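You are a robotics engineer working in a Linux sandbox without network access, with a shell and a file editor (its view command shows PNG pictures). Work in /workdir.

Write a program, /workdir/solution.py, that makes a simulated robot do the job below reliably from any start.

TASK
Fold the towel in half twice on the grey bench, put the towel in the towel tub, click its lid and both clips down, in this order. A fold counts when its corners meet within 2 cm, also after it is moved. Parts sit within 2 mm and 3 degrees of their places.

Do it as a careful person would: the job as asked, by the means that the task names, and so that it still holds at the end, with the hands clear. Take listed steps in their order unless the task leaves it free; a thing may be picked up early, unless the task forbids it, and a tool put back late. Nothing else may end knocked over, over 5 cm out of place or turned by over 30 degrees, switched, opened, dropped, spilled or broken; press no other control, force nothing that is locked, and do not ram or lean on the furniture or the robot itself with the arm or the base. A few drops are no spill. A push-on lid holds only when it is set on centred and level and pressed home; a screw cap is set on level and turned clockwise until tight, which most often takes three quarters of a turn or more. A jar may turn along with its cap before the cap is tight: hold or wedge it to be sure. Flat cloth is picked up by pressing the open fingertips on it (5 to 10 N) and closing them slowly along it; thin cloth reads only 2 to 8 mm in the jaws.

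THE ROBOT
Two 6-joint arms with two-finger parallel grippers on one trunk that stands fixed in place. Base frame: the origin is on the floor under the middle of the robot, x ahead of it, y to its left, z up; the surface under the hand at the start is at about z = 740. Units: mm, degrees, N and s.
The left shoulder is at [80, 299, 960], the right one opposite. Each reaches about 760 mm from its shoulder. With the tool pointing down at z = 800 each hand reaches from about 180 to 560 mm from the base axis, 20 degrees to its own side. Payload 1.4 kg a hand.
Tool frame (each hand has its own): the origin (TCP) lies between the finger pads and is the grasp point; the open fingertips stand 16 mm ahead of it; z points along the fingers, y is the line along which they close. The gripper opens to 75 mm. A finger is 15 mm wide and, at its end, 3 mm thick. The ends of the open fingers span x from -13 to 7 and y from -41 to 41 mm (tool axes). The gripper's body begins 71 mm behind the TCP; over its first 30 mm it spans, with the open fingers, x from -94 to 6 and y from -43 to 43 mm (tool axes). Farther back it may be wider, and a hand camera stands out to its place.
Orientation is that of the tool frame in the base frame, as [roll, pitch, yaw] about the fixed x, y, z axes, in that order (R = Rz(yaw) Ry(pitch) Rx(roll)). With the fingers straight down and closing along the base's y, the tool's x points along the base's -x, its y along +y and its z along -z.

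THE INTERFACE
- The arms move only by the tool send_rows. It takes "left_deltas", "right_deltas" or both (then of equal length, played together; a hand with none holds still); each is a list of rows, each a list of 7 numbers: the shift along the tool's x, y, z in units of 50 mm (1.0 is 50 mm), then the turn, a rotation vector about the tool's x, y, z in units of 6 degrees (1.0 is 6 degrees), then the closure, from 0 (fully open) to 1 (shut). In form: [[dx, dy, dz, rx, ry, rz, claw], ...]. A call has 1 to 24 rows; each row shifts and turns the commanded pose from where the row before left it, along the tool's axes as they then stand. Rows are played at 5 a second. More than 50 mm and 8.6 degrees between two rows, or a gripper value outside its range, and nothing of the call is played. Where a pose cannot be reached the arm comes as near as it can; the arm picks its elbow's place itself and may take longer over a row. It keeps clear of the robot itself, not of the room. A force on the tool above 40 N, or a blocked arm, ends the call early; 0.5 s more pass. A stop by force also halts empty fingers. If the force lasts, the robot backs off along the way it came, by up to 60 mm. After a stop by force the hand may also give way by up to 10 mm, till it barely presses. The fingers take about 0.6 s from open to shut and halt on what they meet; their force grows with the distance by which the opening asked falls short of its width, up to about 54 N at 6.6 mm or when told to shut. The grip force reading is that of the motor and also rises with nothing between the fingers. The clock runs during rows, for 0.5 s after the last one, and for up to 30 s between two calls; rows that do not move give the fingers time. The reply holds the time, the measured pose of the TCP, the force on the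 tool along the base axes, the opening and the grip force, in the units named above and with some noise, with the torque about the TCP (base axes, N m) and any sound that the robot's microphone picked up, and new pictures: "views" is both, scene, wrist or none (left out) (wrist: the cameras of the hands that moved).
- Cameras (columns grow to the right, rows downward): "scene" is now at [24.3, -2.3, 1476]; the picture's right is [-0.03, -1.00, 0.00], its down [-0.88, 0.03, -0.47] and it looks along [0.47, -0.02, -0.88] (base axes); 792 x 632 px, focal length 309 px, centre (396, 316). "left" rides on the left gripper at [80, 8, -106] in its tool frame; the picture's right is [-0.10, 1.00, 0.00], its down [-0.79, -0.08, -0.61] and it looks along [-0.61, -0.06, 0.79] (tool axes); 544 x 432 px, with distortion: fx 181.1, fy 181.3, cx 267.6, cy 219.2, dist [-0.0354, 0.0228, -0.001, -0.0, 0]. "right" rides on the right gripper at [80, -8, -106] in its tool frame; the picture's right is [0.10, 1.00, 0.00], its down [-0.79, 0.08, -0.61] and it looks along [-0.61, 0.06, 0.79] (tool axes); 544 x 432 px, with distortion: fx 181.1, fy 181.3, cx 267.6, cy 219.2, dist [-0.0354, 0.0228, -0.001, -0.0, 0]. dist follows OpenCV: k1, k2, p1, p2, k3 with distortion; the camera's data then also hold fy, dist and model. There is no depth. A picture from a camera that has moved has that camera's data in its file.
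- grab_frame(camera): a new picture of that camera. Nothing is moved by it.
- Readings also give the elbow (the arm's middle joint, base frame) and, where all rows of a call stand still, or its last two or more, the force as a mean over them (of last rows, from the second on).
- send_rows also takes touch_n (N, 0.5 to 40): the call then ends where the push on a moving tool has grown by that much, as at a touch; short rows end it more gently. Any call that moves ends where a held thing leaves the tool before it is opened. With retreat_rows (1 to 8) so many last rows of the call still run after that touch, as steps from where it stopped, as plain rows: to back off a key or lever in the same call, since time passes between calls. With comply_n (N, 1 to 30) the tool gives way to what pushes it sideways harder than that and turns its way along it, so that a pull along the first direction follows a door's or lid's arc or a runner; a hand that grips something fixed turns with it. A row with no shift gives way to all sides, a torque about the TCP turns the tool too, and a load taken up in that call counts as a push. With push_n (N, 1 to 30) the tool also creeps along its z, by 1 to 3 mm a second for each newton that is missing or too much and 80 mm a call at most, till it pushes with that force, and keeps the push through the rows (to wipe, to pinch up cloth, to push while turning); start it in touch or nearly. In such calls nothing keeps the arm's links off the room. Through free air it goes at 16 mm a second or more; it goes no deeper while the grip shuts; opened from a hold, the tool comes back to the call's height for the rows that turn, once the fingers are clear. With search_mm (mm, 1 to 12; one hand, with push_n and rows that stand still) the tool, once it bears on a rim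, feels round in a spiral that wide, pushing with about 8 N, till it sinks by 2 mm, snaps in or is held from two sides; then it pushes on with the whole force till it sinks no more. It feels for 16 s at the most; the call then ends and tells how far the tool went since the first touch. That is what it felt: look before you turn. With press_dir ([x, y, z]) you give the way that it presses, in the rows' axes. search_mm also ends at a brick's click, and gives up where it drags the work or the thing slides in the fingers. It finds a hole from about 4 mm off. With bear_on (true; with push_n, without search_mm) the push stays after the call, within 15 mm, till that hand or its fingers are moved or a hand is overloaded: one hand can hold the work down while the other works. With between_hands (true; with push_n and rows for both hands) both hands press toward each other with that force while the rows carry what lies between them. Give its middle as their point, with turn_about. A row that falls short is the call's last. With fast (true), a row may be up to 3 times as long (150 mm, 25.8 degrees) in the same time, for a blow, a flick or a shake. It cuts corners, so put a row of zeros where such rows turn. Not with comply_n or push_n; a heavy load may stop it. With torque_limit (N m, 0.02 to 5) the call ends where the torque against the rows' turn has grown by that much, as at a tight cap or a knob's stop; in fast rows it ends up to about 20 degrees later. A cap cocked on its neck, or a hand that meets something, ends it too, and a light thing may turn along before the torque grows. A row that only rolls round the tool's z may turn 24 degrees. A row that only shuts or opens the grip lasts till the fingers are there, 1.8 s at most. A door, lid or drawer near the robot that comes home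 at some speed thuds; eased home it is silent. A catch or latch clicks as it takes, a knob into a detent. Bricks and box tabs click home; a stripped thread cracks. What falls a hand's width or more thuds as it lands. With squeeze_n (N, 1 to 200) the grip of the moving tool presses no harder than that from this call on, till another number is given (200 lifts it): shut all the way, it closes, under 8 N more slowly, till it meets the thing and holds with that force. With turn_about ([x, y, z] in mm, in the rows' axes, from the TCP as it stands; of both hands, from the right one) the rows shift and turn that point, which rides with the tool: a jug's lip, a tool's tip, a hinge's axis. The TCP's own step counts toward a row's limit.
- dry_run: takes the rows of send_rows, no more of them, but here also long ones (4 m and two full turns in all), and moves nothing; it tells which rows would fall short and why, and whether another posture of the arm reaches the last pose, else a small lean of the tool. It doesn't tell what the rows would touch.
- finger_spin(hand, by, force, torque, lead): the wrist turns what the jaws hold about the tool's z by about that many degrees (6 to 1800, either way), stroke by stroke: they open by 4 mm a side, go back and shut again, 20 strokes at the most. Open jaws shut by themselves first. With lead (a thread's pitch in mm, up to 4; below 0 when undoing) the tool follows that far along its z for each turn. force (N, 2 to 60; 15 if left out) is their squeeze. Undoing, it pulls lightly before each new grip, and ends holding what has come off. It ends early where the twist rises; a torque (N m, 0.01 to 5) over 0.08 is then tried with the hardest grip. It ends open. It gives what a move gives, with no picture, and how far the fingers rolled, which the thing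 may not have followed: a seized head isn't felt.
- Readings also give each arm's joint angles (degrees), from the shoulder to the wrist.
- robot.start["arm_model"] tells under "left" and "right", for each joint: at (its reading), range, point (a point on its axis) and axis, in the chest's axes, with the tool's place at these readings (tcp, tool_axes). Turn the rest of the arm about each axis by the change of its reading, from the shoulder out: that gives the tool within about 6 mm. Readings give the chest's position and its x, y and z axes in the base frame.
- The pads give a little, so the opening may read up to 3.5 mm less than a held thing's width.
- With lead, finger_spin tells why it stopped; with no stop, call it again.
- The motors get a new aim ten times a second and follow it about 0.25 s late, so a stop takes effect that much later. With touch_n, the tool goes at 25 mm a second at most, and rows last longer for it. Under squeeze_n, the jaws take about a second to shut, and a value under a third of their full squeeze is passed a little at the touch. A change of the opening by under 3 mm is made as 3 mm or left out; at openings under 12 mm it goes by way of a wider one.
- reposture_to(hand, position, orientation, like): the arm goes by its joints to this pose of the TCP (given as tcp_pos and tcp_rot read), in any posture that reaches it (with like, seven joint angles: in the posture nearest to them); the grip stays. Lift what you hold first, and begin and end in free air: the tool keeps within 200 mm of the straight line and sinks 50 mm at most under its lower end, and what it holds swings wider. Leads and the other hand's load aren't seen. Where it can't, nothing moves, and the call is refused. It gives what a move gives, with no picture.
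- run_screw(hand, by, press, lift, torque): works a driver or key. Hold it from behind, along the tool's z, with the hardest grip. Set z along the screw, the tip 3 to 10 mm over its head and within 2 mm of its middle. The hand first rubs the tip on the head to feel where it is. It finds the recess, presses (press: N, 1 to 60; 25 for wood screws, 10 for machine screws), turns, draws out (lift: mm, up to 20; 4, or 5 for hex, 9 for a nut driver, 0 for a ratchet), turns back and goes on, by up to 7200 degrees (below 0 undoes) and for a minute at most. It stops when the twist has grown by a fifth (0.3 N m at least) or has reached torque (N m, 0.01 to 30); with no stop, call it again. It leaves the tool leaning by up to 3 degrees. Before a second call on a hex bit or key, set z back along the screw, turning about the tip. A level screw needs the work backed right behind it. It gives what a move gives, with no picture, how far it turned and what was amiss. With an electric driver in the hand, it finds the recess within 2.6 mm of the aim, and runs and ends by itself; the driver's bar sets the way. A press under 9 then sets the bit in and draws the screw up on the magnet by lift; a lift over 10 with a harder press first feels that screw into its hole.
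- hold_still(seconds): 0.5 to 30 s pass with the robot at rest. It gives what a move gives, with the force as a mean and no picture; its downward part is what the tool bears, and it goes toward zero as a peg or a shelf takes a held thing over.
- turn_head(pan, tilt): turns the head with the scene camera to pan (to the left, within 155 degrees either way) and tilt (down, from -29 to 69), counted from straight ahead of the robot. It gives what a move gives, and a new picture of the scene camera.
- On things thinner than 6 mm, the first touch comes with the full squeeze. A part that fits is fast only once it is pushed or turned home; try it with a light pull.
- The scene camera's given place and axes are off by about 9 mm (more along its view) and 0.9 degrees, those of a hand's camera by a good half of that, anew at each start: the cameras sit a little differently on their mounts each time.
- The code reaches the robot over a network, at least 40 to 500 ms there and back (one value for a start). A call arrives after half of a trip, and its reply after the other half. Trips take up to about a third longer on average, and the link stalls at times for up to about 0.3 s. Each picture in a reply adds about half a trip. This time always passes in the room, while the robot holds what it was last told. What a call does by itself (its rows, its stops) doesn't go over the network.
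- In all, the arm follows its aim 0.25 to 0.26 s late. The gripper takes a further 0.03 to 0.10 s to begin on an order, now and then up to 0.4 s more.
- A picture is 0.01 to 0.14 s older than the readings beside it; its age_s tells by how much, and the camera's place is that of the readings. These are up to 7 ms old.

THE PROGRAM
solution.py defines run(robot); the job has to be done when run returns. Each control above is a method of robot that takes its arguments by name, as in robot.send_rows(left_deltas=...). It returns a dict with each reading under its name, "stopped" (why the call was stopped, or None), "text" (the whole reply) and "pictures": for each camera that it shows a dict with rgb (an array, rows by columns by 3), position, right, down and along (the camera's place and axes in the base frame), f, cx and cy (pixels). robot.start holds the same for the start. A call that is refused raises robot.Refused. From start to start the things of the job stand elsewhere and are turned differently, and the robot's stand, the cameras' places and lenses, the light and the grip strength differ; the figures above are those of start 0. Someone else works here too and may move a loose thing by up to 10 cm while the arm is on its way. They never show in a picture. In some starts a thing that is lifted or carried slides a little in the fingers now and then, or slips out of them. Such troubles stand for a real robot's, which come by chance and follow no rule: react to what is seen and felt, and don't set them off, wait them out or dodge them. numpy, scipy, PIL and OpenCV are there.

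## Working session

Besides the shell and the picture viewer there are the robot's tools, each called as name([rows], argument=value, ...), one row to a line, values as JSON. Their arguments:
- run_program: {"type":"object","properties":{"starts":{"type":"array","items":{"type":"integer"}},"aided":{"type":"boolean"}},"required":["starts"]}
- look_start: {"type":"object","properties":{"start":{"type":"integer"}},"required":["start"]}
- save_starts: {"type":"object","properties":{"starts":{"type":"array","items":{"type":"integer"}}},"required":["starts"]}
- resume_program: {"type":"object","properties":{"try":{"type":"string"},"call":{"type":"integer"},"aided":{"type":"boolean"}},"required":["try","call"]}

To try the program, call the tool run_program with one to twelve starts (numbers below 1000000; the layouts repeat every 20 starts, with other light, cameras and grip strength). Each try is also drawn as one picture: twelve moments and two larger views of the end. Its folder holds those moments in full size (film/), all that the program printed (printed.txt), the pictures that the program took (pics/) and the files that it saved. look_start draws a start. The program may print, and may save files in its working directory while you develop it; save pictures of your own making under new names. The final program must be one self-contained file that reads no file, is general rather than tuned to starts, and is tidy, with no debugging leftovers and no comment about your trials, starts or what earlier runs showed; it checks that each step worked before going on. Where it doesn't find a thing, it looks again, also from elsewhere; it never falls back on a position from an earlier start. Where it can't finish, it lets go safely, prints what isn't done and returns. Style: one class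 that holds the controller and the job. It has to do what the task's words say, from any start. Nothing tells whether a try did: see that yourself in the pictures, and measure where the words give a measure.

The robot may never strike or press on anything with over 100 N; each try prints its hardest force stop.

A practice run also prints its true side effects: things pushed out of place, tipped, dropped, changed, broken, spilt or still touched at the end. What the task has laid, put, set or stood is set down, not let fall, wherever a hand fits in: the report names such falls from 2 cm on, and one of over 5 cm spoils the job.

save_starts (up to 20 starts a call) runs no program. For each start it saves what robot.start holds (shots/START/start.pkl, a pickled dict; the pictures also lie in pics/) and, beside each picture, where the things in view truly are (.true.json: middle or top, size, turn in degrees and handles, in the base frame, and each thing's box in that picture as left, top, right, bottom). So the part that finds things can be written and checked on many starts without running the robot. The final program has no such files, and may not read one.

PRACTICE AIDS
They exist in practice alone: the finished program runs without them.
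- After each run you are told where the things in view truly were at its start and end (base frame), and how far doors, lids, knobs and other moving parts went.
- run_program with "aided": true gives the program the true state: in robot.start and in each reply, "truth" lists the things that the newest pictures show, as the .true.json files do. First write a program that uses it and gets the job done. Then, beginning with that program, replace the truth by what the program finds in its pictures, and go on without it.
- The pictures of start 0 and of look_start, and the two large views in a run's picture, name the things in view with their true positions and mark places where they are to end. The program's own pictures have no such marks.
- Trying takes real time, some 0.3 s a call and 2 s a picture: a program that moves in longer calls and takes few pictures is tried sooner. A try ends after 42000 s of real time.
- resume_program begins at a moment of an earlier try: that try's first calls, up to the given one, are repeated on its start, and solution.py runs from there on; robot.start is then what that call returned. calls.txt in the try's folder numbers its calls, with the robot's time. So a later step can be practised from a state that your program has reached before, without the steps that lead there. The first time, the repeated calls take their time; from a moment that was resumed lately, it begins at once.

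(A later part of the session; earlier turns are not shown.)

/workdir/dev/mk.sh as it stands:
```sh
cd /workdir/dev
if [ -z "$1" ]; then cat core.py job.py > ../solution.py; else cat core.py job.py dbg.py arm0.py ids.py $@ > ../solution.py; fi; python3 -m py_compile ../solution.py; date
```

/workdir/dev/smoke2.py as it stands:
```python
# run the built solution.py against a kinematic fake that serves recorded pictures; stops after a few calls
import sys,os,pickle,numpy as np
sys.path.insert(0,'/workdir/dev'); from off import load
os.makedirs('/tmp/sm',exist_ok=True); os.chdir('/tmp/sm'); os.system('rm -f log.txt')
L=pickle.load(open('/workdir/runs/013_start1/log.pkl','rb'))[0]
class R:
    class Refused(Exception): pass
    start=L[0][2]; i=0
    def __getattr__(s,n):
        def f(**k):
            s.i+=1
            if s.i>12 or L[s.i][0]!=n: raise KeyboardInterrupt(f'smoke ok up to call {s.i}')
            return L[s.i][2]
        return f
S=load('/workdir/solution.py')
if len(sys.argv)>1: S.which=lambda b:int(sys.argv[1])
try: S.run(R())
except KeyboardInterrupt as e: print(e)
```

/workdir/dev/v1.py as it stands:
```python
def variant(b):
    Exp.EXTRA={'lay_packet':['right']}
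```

```bash
cd /workdir/dev && sed -n 341,650p job.py; ls ../runs | tail -3
```

```text
    def see_packet(self):
        """Measure from where to where the folded towel reaches, ahead and in from the bench's end."""
        x, inset = self.packet.mean(1)
        self.travel(right={**self.waypoint("right", self.spot(x + 20, inset, 110), self.bench[1]), "opening": FULL_OPENING})
        outline = self.place_of(self.see_towel(self.view("right"), 6))[:, :2]
        self.packet = np.c_[outline.min(0), outline.max(0)]
        if not (np.abs(np.ptp(self.packet, axis=1) - np.array(TOWEL) / 2) < 28).all():
            raise RuntimeError("the corners of the towel do not meet")

    def slide_packet(self, overhang=OVERHANG):
        """Slide the folded towel under the fingertips until its hems, on average, stand out so far over the bench's end."""
        for _ in range(3):
            x, hems = self.packet[0].mean(), self.packet[1, 1] - PACKET_LENGTH
            if abs(hems + overhang) < 3.5:
                return
            behind = max(overhang, -hems) + FULL_OPENING / 2 + 16
            start, end = self.spot(x - 5, hems + behind, 6), self.spot(x - 5, behind - overhang + 3, 6)
            R = self.attitude("right", [start, end], self.bench[1])
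            self.move(20, right=[dict(p=start + Z * 50, R=R), dict(p=start + Z * 15)])
            self.move(8, right=[dict(p=start), dict(force=-Z * SLIDE_FORCE), dict(force=(unit(end - start) / 2 - Z) * SLIDE_FORCE),
                                dict(p=end), {}, dict(force=NO_FORCE), dict(p=end + Z * 24)])
            self.see_packet()

    def take_packet(self):
        """Grip all four layers by their faces where they overhang the bench, and let the towel hang."""
        yaw = self.bench[1]

        def way(*places):
            return [self.waypoint("right", self.spot(x, inset, height), yaw, self.drape_tilt, roll) for inset, height, roll in places]

        for more, height in ((4, 2), (8, 0), (0, -3), (0, 0)):
            x = self.packet[0, 0] + PACKET_GRIP
            p, outside = self.spot(x, -4, height), self.spot(x, -36, height)
            R = self.attitude("right", [p, outside], yaw, 15, 55)
            self.move(35, 8, right=[dict(p=outside + Z * 60, R=R, opening=FULL_OPENING), dict(p=outside)])
            self.move(10, right=[dict(p=p - Z * 2), {}] + [dict(p=p - Z * opening / 30, opening=opening) for opening in (60, 48, 36, 24)])
            self.move(hold=4, squeeze=PACKET_SQUEEZE, right=dict(opening=0))
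            self.drape = self.packet[1, 1] - self.place_of(self.pose("right")[0])[1]
            self.drape_tilt = np.degrees(np.arcsin(R[:, 2] @ toward(yaw)))
            if FOUR_LAYERS < self.opening("right") < 15 and self.move(18, right=way((0, 25, 50))):
                if self.opening("right") > FOUR_LAYERS:
                    break
            self.move(10, right=[dict(p=p + Z * 4, R=R), dict(opening=30), {}, dict(p=outside)])
            self.see_packet()
            self.slide_packet(OVERHANG + more)
        else:
            raise RuntimeError("cannot grip all layers of the folded towel")
        if not self.move(18, right=way((22, 80, 25), (90, 155, 0), (120, self.drape + 30, 0), (90, self.drape + 85, 0))):
            raise RuntimeError("the towel slipped from the fingers")

    def lay_packet(self):
        """Set the hanging towel's fold down at one end of the tub and draw the rest down toward the other."""

        def at(along, height, roll=0):
            lengthwise, side = self.tub_lie()
            yaw = lengthwise - 90 * side
            p = over(self.tub_pose()[0] + toward(lengthwise) * along + toward(yaw) * (PACKET_GRIP - 70), height)
            choices = [facing(yaw, self.drape_tilt, side * angle) for angle in np.arange(roll, 50, 5)]
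            return dict(p=p, R=next((R for R in choices if self.reaches("right", p, R)), choices[-1]))

        drape, end, aside = self.drape, 105 - self.drape, self.aim["right"]
        self.move(22, 6, hold=2, right=at(55, drape + 85))
        if not self.refine(self.view("scene"), ("tub",), (3, 2, 1.5), 0.15):
            self.move(22, 6, right=aside)
            self.look_for("tub")
            self.move(22, 6, hold=2, right=at(55, drape + 85))
        way = [at(65, drape + 42), at(102, drape + 22), at(100, drape + 10), at(42, drape - 28),
               at(end + 6, 24, LAY_ROLL), at(end, 13, LAY_ROLL)]
        if self.opening("right") < EMPTY or not self.move(14, right=way):
            raise RuntimeError("the towel slipped from the fingers")
        self.move(12, right=[dict(opening=16), dict(opening=30), {}, at(end - 8, 30, LAY_ROLL), at(end - 14, 60, LAY_ROLL),
                             at(end - 14, 100, LAY_ROLL)])

    # ---- The tub ----

    def take_tub(self):
        """Grip the tub's left wall."""

        def at_wall(height, inward=0):
            rim, R = self.tub_pose()
            yaw = wrapped(heading(R[:, 0]), 90)
            half = np.abs(toward(yaw + 90) @ R[:, :2]) @ TUB_RIM[:2] / 2
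            p = rim + toward(yaw + 90) * half - toward(yaw) * 30 - Z * 24
            return dict(p=p + Z * height - toward(yaw + 90) * inward, R=self.attitude("left", [p, p + Z * 100], yaw, 15))

        for _ in range(4):
            self.travel(left=dict(at_wall(100, 60), opening=45))
            if self.refine(self.view("left"), ("tub",), (14, 8, 4, 2), 0.25):
                self.move(20, hold=1, left=[at_wall(50), at_wall(10), at_wall(0), {}, dict(opening=0)])
                if EMPTY < self.opening("left") < 10:
                    return
            self.release("left")
            self.park("left")
            self.look_for("tub", "lid")
        raise RuntimeError("cannot grip the tub")

    def fetch_tub(self):
        """Slide the held tub round the lid to where both hands reach it."""
        (rim, R), (tip, hand_R), taken = self.tub_pose(), self.pose("left"), self.lid_outline()
        turn = turned(Z * wrapped(self.bench[1] - heading(R[:, 0]), 90))
        half = np.abs(turned(Z * -self.bench[1]) @ turn @ R)[:2, :2] @ (CLIP_PIVOT[0], TUB_RIM[1] / 2 + 2)
        x, inset, _ = self.place_of(rim)
        lane = max(x - 8, min(x + 8, taken[:, 0].max() + half[0] + 8))
        goal = (max(380, self.homes["lid"][0][0] + 10),
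                max(half[1] + 10, min(taken[:, 1].min() - half[1] - 20, self.place_of(Y * -30)[1])))
        self.move(18, 4, hold=1, left=[dict(p=self.spot(*place, TUB_HEIGHT) + turn @ (tip - rim), R=turn @ hand_R)
                                       for place in ((lane, inset - 50), (lane, goal[1]), goal)])
        new_tip, new_R = self.pose("left")
        turn = turned(Z * turn_of(new_R @ hand_R.T)[2])
        self.suppose("tub", (*(new_tip + turn @ (rim - tip))[:2], heading(turn @ R[:, 0])), (8, 8, 4))
        self.release("left", opening=30, lift=100)
        seen = self.refine(self.view("left"), ("tub",), (18, 10, 4, 2), 0.3)
        self.park("left")
        if not (seen and self.refine(self.view("scene"), ("tub",), (3, 2, 1.5))):
            self.look_for("tub")

    def pack(self):
        """Put the folded towel in the tub."""
        self.slide_packet()
        self.park("left")
        self.look_for("tub", "lid")
        self.take_tub()
        self.take_packet()
        self.fetch_tub()
        self.lay_packet()
        self.park("right")
        view = self.view("scene")
        self.suppose("tub", self.state[self.slots["tub"]], (6, 6, 3))
        if not self.refine(view, ("tub",), (4, 2, 1.5), 0.35):
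            self.look_for("tub")
        rim, R = self.tub_pose()
        if not (np.abs((self.see_towel(view, 12) - rim) @ R)[:, :2] < np.array(TUB_RIM[:2]) / 2 + 8).all():
            raise RuntimeError("the towel does not lie inside the tub")

    # ---- The lid ----

    def lid_turn(self, R):
        """The turn, mostly none or a quarter to the left, that brings the lid in line with these axes."""
        return wrapped(heading(R[:, 0]) - heading(self.lid_pose()[1][:, 0]) - 45, 180) + 45

    def take_handle(self, yaw, goal, goal_R):
        """Grip the lid's handle with the hand's heading nearest to yaw, tilted so that it can bring it to the goal."""
        there = self.attitude("left", [over(goal, SEAT + HANDLE_GRIP + 30)], yaw + self.lid_turn(goal_R), 20)
        tilt = np.degrees(np.arccos(-there[2, 2]))
        for height in (110, 0):
            lid, lid_R = self.lid_pose()
            quarters = round((yaw - heading(lid_R[:, 0])) / 90)
            p, R = lid + lid_R[:, 2] * HANDLE_GRIP, lid_R @ facing(90 * quarters, tilt)
            if height:
                self.travel(left=dict(p=p + Z * height, R=R, opening=FULL_OPENING if quarters % 2 else 45))
                if not self.refine(self.view("left"), ("lid",), (14, 8, 4, 2)):
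                    return False
        self.move(20, left=[dict(p=p + Z * 35, R=R), dict(p=p + Z * 10), dict(p=p), {}, {}, dict(opening=0)])
        tip, R = self.pose("left")
        self.grip = R.T @ (lid - tip), R.T @ lid_R
        if self.opening("left") > 10 and self.see_held_lid("left"):
            return np.linalg.norm(self.grip[0]) < HANDLE_GRIP + 8
        return False

    def see_held_lid(self, *cameras):
        """Measure how the lid sits in the hand."""
        tip, hand_R = self.pose("left")
        p, R = tip + hand_R @ self.grip[0], hand_R @ self.grip[1]
        yaw = heading(R[:, 0])
        self.suppose("lid", (*(p - Z * BENCH), *turn_of(R @ turned(-Z * yaw))[:2], yaw), (4, 4, 3, 2, 2, 2))
        shares = [self.refine(self.view(name), ("lid",), (4, 2, 2) if name == "scene" else (24, 14, 8, 4, 2), 0.15)
                  for name in cameras]
        p, R = self.lid_pose()
        self.grip, self.held = (hand_R.T @ (p - tip), hand_R.T @ R), (p, R, self.aim["left"])
        return any(shares)

    def carry_lid(self, p, R):
        """The waypoint that brings the held lid from where it was last seen to this pose."""
        lid, lid_R, aim = self.held
        return dict(p=p + R @ lid_R.T @ (aim["p"] - lid), R=R @ lid_R.T @ aim["R"])

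    def set_lid(self):
        """Carry the held lid over the tub, centre it by sight, and press it on. True where it snapped home."""
        rim, R = self.tub_pose()
        seat, (lid, lid_R) = over(rim, SEAT), self.lid_pose()
        R = turned(Z * (heading(lid_R[:, 0]) + self.lid_turn(R)))
        if not self.move(20, 6, hold=2, left=[self.carry_lid(over(lid, SEAT + 35), turned(Z * heading(lid_R[:, 0]))),
                                              self.carry_lid(seat + Z * 35, R), self.carry_lid(seat + Z * 25, R)]):
            return False
        for height in (17, 15):
            if not (self.see_held_lid("left", "scene") and self.move(8, hold=1, left=self.carry_lid(seat + Z * height, R))):
                return False
        self.heard = ""
        self.move(4, left=[self.carry_lid(seat, R), dict(force=-Z * 2)])
        for radius in (6, 12):
            if "snap" not in self.heard:
                self.move(left=[self.carry_lid(seat + toward(angle) * radius, R) for angle in range(0, 400, 40)]
                          + [self.carry_lid(seat, R)])
        for force in (12, 25):
            self.move(left=dict(force=-Z * force))
            if "snap" in self.heard:
                break
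        self.move(left=dict(force=-Z))
        return self.see_held_lid("left", "scene") and "snap" in self.heard

    def put_lid_on(self):
        for _ in range(6):
            rest = self.lid_pose()
            if self.take_handle(-90, *self.tub_pose()):
                if self.set_lid():
                    return
                if self.opening("left") > 10:
                    lid, R = self.lid_pose()
                    self.move(20, 6, left=[self.carry_lid(over(lid, SEAT + 35), R),
                                           self.carry_lid(over(rest[0], SEAT + 35), rest[1]), self.carry_lid(*rest)])
            self.release("left")
            self.park("left")
            self.look_for("lid", "tub")
        raise RuntimeError("the lid does not snap onto the tub")

    def slide_tub(self, yaw, *places):
        """Slide the closed tub by its handle through these places, turning it to yaw on the way to the first."""
        R = turned(Z * yaw)
        self.move(14, 5, hold=1, left=[self.carry_lid(over(place, SEAT), R) for place in places])
        self.see_held_lid("left")
        self.release("left", lift=110)
        return self.see_closed_lid("left")

    def see_closed_lid(self, hand):
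        x, y, *_, yaw = self.state[self.slots["lid"]]
        self.suppose("lid", (x, y, SEAT, 0, 0, yaw), (8, 8, 0.1, 0.05, 0.05, 4))
        return self.refine(self.view(hand), ("lid",), (20, 10, 4, 2))

    def close_clip(self, hand, force):
        """Sweep the clip on this hand's side down with one fingertip, bear on the lid with the other, and squeeze.

        True where it clicked."""
        side, opening, lid = SIDE[hand], 58.0, self.lid_pose()[0]
        lookout = self.waypoint(hand, lid + Y * side * 40 + Z * 130, self.bench[1], 20)
        self.travel(**{hand: dict(lookout, opening=opening)})
        if not self.see_closed_lid(hand):
            self.park(hand)
            self.look_for("closed_lid")
            return False
        lid, R = self.lid_pose()
        yaw, roll = wrapped(heading(R[:, 0]) + 90, 180), -30.0 * side
        outward = toward(yaw + 90 * side)
        pivot = lid + outward * CLIP_PIVOT[0] + Z * CLIP_PIVOT[1] - facing(yaw, 0, roll)[:, 1] * side * opening / 2
        points = [pivot + outward * out + Z * up for out, up in ((22, 55), (22, 15), (22, -4), (18, -15), (11, -23))]
        self.heard = ""
        self.move(30, 8, **{hand: [dict(p=points[0] + Z * 20, R=self.attitude(hand, points, yaw, 10, roll)), dict(p=points[0])]})
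        self.move(6, squeeze=200, **{hand: [dict(p=p) for p in points[1:]] + [dict(force=-Z * force)]})
        for squeeze in (8, 14, 20, 26):
            if "click" not in self.heard:
                self.move(**{hand: [dict(opening=opening - squeeze, p=points[-1] + Z * 0.5 * (k % 2)) for k in range(3)]})
        self.move(30, 8, **{hand: [dict(opening=opening + 10), {}, dict(force=NO_FORCE), dict(p=points[0] + Z * 40)]})
        return "click" in self.heard

    def close_clips(self):
        """Bring the tub in front of the robot, with a clip to either side, and close them."""
        (lid, R), (x, y, _) = self.lid_pose(), self.homes["lid"][0]
        yaw = heading(R[:, 0])
        self.slide_tub(yaw + wrapped(self.bench[1] + 135 - yaw, 180) - 45, (max(410, x + 40), min(y - 50, 100)))
        for hand in HANDS:
            if not any(self.close_clip(hand, force) for force in (16, 20, 24, 28)):
                raise RuntimeError(f"the {hand} clip does not click down")
            self.park(hand)

    def return_tub(self):
        """Slide the closed tub back to where it stood, a finger's width short of the wall."""
        home, R = self.homes["tub"]
        home = home - toward(self.bench[1]) * 10
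        for _ in range(3):
            if self.take_handle(-self.lid_turn(R), home, R):
                lid, lid_R = self.lid_pose()
                self.slide_tub(heading(lid_R[:, 0]) + self.lid_turn(R), (home[0] - 70, lid[1]), (home[0] - 20, home[1]), home)
                return
            self.release("left")
            self.park("left")
            self.look_for("closed_lid")
        raise RuntimeError("cannot grip the lid's handle")

    # ---- The job ----

    def give_up(self):
        """Set down whatever is held, let go, and take the hands away."""
        for hand in HANDS:
            try:
                if self.aim[hand]["opening"] == 0 and self.opening(hand) > EMPTY:
                    tip = self.pose(hand)[0]
                    self.move(15, **{hand: dict(p=over(tip, min(tip[2] - BENCH, 30)), force=NO_FORCE)})
                self.release(hand)
                self.park(hand)
            except (RuntimeError, self.robot.Refused) as trouble:
                print(f"The {hand} hand could not be taken away: {trouble}")

    def run(self):
        steps = [("find the things", self.survey), ("fold the towel once", self.first_fold),
                 ("fold it again", self.second_fold), ("put it in the tub", self.pack),
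                 ("click the lid on", self.put_lid_on), ("click both clips down", self.close_clips),
                 ("slide the tub back", self.return_tub)]
        for k, (_, step) in enumerate(steps):
            try:
                step()
            except (RuntimeError, self.robot.Refused) as trouble:
                print(f"Stopped: {trouble}. Not done: {', '.join(name for name, _ in steps[k:])}.")
                self.give_up()
                return
        self.park(*HANDS)
        print("The towel lies folded in the tub, and the lid and both clips are down.")


def run(robot):
    TowelPacker(robot).run()
019_start37
019_start38
019_start39
```

```bash
cd /workdir/dev && sh mk.sh v1.py && python3 smoke2.py 2>&1 | tail -3; cat dbg.py arm0.py ids.py | head -90
```

```text
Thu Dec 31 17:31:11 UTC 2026
smoke ok up to call 9


import pickle,time,builtins,traceback,sys
np.set_printoptions(precision=1,suppress=True,linewidth=200)
def log(*a):
    with open('log.txt','a') as f: builtins.print(*a,file=f)
def print(*a): log('PRINT',*a); builtins.print(*a)
def short(v):
    if isinstance(v,dict): return v.get('name') or '{'+' '.join(k+':'+short(x) for k,x in v.items())+'}'
    if isinstance(v,(tuple,list)): return '('+' '.join(map(short,v))+')'
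    if isinstance(v,np.ndarray): return short(v.tolist()) if v.size<13 else 'arr'
    if isinstance(v,(float,np.floating)): return '%.2f'%v if abs(v)<1 else '%.1f'%v if abs(v)<30 else '%.0f'%v
    return str(v)
class Rec:
    def __init__(s,r): s.r=r; s.start=dict(r.start); s.start.setdefault('arm_model',ARM0); s.Refused=r.Refused; s.log=[('start',{},s.start)]; s.truth={}; s.note(s.start)
    def note(s,r):
        for x in r.get('truth') or []: s.truth[x['name']]=x
    def __getattr__(s,n):
        def f(**k):
            r=getattr(s.r,n)(**k); s.log.append((n,k,r)); s.note(r)
            e=[l[:150].replace('; the commanded pose is now the measured one','').replace(', approached as far as the arm can','') for l in r['text'].split('\n') if not l.startswith(('left_','right_','chest','t:','head','stops so')) and 'joints allow' not in l]
            if any(e) and n!='grab_frame': log('   >>',len(s.log)-1,e)
            return r
        return f
class Exp(TowelPacker):
    EXTRA={}
    def __init__(s,robot):
        super().__init__(Rec(robot)); s.t0=time.time(); s.snaps={}; s.last={}
    def tell(s):
        T=s.robot.truth; o={}
        if 'towel' in T:
            c=np.array(T['towel']['own_corners']); d=lambda i,j:int(np.linalg.norm(c[i]-c[j]))
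            o['tw']='d %d %d %d %d x%d c0%s c3%s top %d'%(d(0,1),d(3,2),d(0,3),d(1,2),max(d(0,2),d(1,3)),short(c[0]),short(c[3]),T['towel']['top_z'])
        if 'towel tub' in T: t=T['towel tub']; o['tub']='tub'+short(t['centre']+[t['yaw'],t['tilt']])
        if all(k in T for k in('towel tub','blue tub lid','left tub clip','right tub clip')):
            l,a,c=[T[k] for k in('blue tub lid','left tub clip','right tub clip')]; m=(np.array(a['pivot'])+c['pivot'])/2; r=m-[*t['centre'][:2],799]
            o['lid']=('lid-tub'+short([*r,wrapped(l['yaw']-t['yaw'],180),l['tilt']]) if np.linalg.norm(r)<60 else 'lid'+short([*m,l['yaw'],l['tilt']]))+' clips %.0f %.0f'%(a['now'],c['now'])
        out=[v for k,v in o.items() if s.last.get(k)!=v]; s.last=o; return ' '.join(out)
    def move(s,*a,**k):
        r=super().move(*a,**k); f=sys._getframe(1); hs=[h for h in HANDS if h in k]
        while f.f_code.co_name in('travel','g'): f=f.f_back
        name=f.f_code.co_name
        for c in s.EXTRA.get(name,()): s.robot.grab_frame(camera=c)
        s.snaps[len(s.robot.log)-1]=pickle.dumps({k:v for k,v in s.__dict__.items() if k not in('robot','reply','snaps','tracing','t0','last')})
        log('#%d t%.0f r%.0f %s'%(len(s.robot.log)-1,s.reply['t'],time.time()-s.t0,name),'' if r else 'LOST',*['%s%s e%.0f o%.1f'%(h[0],short(s.pose(h)[0]-Z*740),np.linalg.norm(s.pose(h)[0]-s.aim[h]['p']),s.opening(h)) for h in hs],'|',s.tell())
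        return r
def wrap(n,show):
    def g(s,*a,**k):
        r=getattr(TowelPacker,n)(s,*a,**k); log('   ',n,show(s,a,r)); return r
    setattr(Exp,n,g)
wrap('refine',lambda s,a,r:short((a[0],a[1],r))+''.join(short(s.state[s.slots[t]]) for t in a[1] if t!='towel'))
wrap('see_pinch',lambda s,a,r:short((a[0],r,s.opening(a[0]))))
wrap('pinch_hem',lambda s,a,r:short((r,s.opening('right'))))
wrap('see_side',lambda s,a,r:short((a[0],np.linalg.norm(r[0]-r[1]))))
wrap('towel_end',lambda s,a,r:short((a[0],r)))
wrap('find_bench_end',lambda s,a,r:short(s.bench))
wrap('see_packet',lambda s,a,r:short(s.packet)+short(np.ptp(s.packet,axis=1)))
wrap('take_packet',lambda s,a,r:short((s.drape,s.drape_tilt)))
def run(robot):
    b=Exp(robot)
    try:
        variant(b); b.run()
        if b.robot.truth: b.robot.grab_frame(camera='scene'); b.last={}; log('END',b.tell())
    except Exception as e: log(traceback.format_exc()); print('CRASH',repr(e)[:200])
    finally: b.save()
Exp.save=lambda s:pickle.dump((s.robot.log,s.snaps),open('log.pkl','wb'))
ARM0={'left': {'at': [3.81, 12.58, 0.0, 93.81, 73.62, 90.27, 3.88], 'range': [[-148.0, 173.0], [-88.0, 118.0], [0.0, 0.0], [2.0, 175.0], [-88.0, 88.0], [2.0, 178.0], [-118.0, 118.0]], 'point': [[60.0, 300.0, -40.9], [80.0, 298.6, 0.0], [80.0, 298.6, 0.0], [137.3, 294.8, 257.7], [388.7, 278.1, 246.1], [428.1, 275.5, 172.1], [388.7, 278.2, 136.8]], 'axis': [[0.0, 0.0, -1.0], [0.0665, 0.9978, 0.0], [0.0, 0.0, 0.0], [0.0665, 0.9978, 0.0], [0.0665, 0.9978, 0.0], [0.9978, -0.0665, -0.0001], [-0.0002, -0.0047, 1.0]], 'slides': [False, False, False, False, False, False, False], 'tcp': [344.8, 278.8, 5.8], 'tool_axes': [[-1.0, -0.0012, -0.0002], [-0.0012, 1.0, 0.0047], [0.0002, 0.0047, -1.0]]}, 'right': {'at': [45.26, 19.82, 0.0, 77.68, 82.53, 90.19, 45.24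], 'range': [[-148.0, 173.0], [-88.0, 118.0], [0.0, 0.0], [2.0, 175.0], [-88.0, 88.0], [2.0, 178.0], [-118.0, 118.0]], 'point': [[60.0, -300.0, -40.9], [74.1, -285.8, 0.0], [74.1, -285.8, 0.0], [137.1, -222.2, 248.4], [313.5, -44.1, 275.9], [341.3, -16.1, 201.8], [313.6, -44.2, 166.6]], 'axis': [[0.0, 0.0, 1.0], [-0.7104, 0.7038, 0.0], [0.0, 0.0, 0.0], [-0.7104, 0.7038, 0.0], [-0.7104, 0.7038, 0.0], [-0.7038, -0.7104, 0.0005], [0.002, -0.0027, -1.0]], 'slides': [False, False, False, False, False, False, False], 'tcp': [269.8, -44.6, 35.5], 'tool_axes': [[-1.0, -0.0004, -0.002], [-0.0004, 1.0, -0.0027], [0.002, -0.0027, -1.0]]}}
IDS={0: (308.7, -1.9, 62.0), 1: (300.4, 10.0, 61.9), 2: (336.1, -10.4, 62.8), 3: (397.2, -3.1, 58.6), 4: (374.3, -1.0, 61.4), 5: (409.0, 12.5, 59.0), 6: (330.5, -3.6, 61.2), 7: (323.9, -2.3, 61.1), 8: (393.3, 3.1, 62.2), 9: (394.7, 15.6, 59.4), 10: (325.4, -9.7, 64.4), 11: (297.8, 2.9, 58.8), 12: (380.7, 2.7, 62.4), 13: (406.9, 15.9, 60.5), 14: (343.1, -0.1, 58.6), 15: (297.8, -6.9, 60.7), 16: (392.1, 3.2, 61.5), 17: (367.0, -3.6, 59.9), 18: (355.5, 21.2, 60.1), 19: (320.7, -6.5, 61.1), 20: (326.7, 8.2, 61.8), 21: (301.7, 14.5, 64.0), 22: (404.8, -7.6, 63.2), 23: (346.7, 1.3, 57.1), 24: (391.6, -7.0, 63.0), 25: (333.9, 16.2, 59.8), 26: (398.2, -5.0, 61.7), 27: (335.5, -0.5, 61.0), 28: (402.8, 6.6, 61.5), 29: (303.1, 10.9, 58.7), 30: (339.1, -10.8, 63.5), 31: (296.1, 2.1, 54.4), 32: (332.7, 8.4, 61.8), 33: (298.8, 13.0, 60.3), 34: (371.1, 0.1, 58.7), 35: (410.0, -3.5, 57.8), 36: (371.4, 8.9, 62.4), 37: (366.1, -11.6, 64.8), 38: (316.5, 14.8, 60.7), 39: (339.0, -3.4, 61.0)}
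def which(b):
    r=b.robot.start; return min(IDS,key=lambda s:np.abs(np.subtract(IDS[s],(r["pictures"]["scene"]["f"],*r["head pan, tilt"]))).sum())
```

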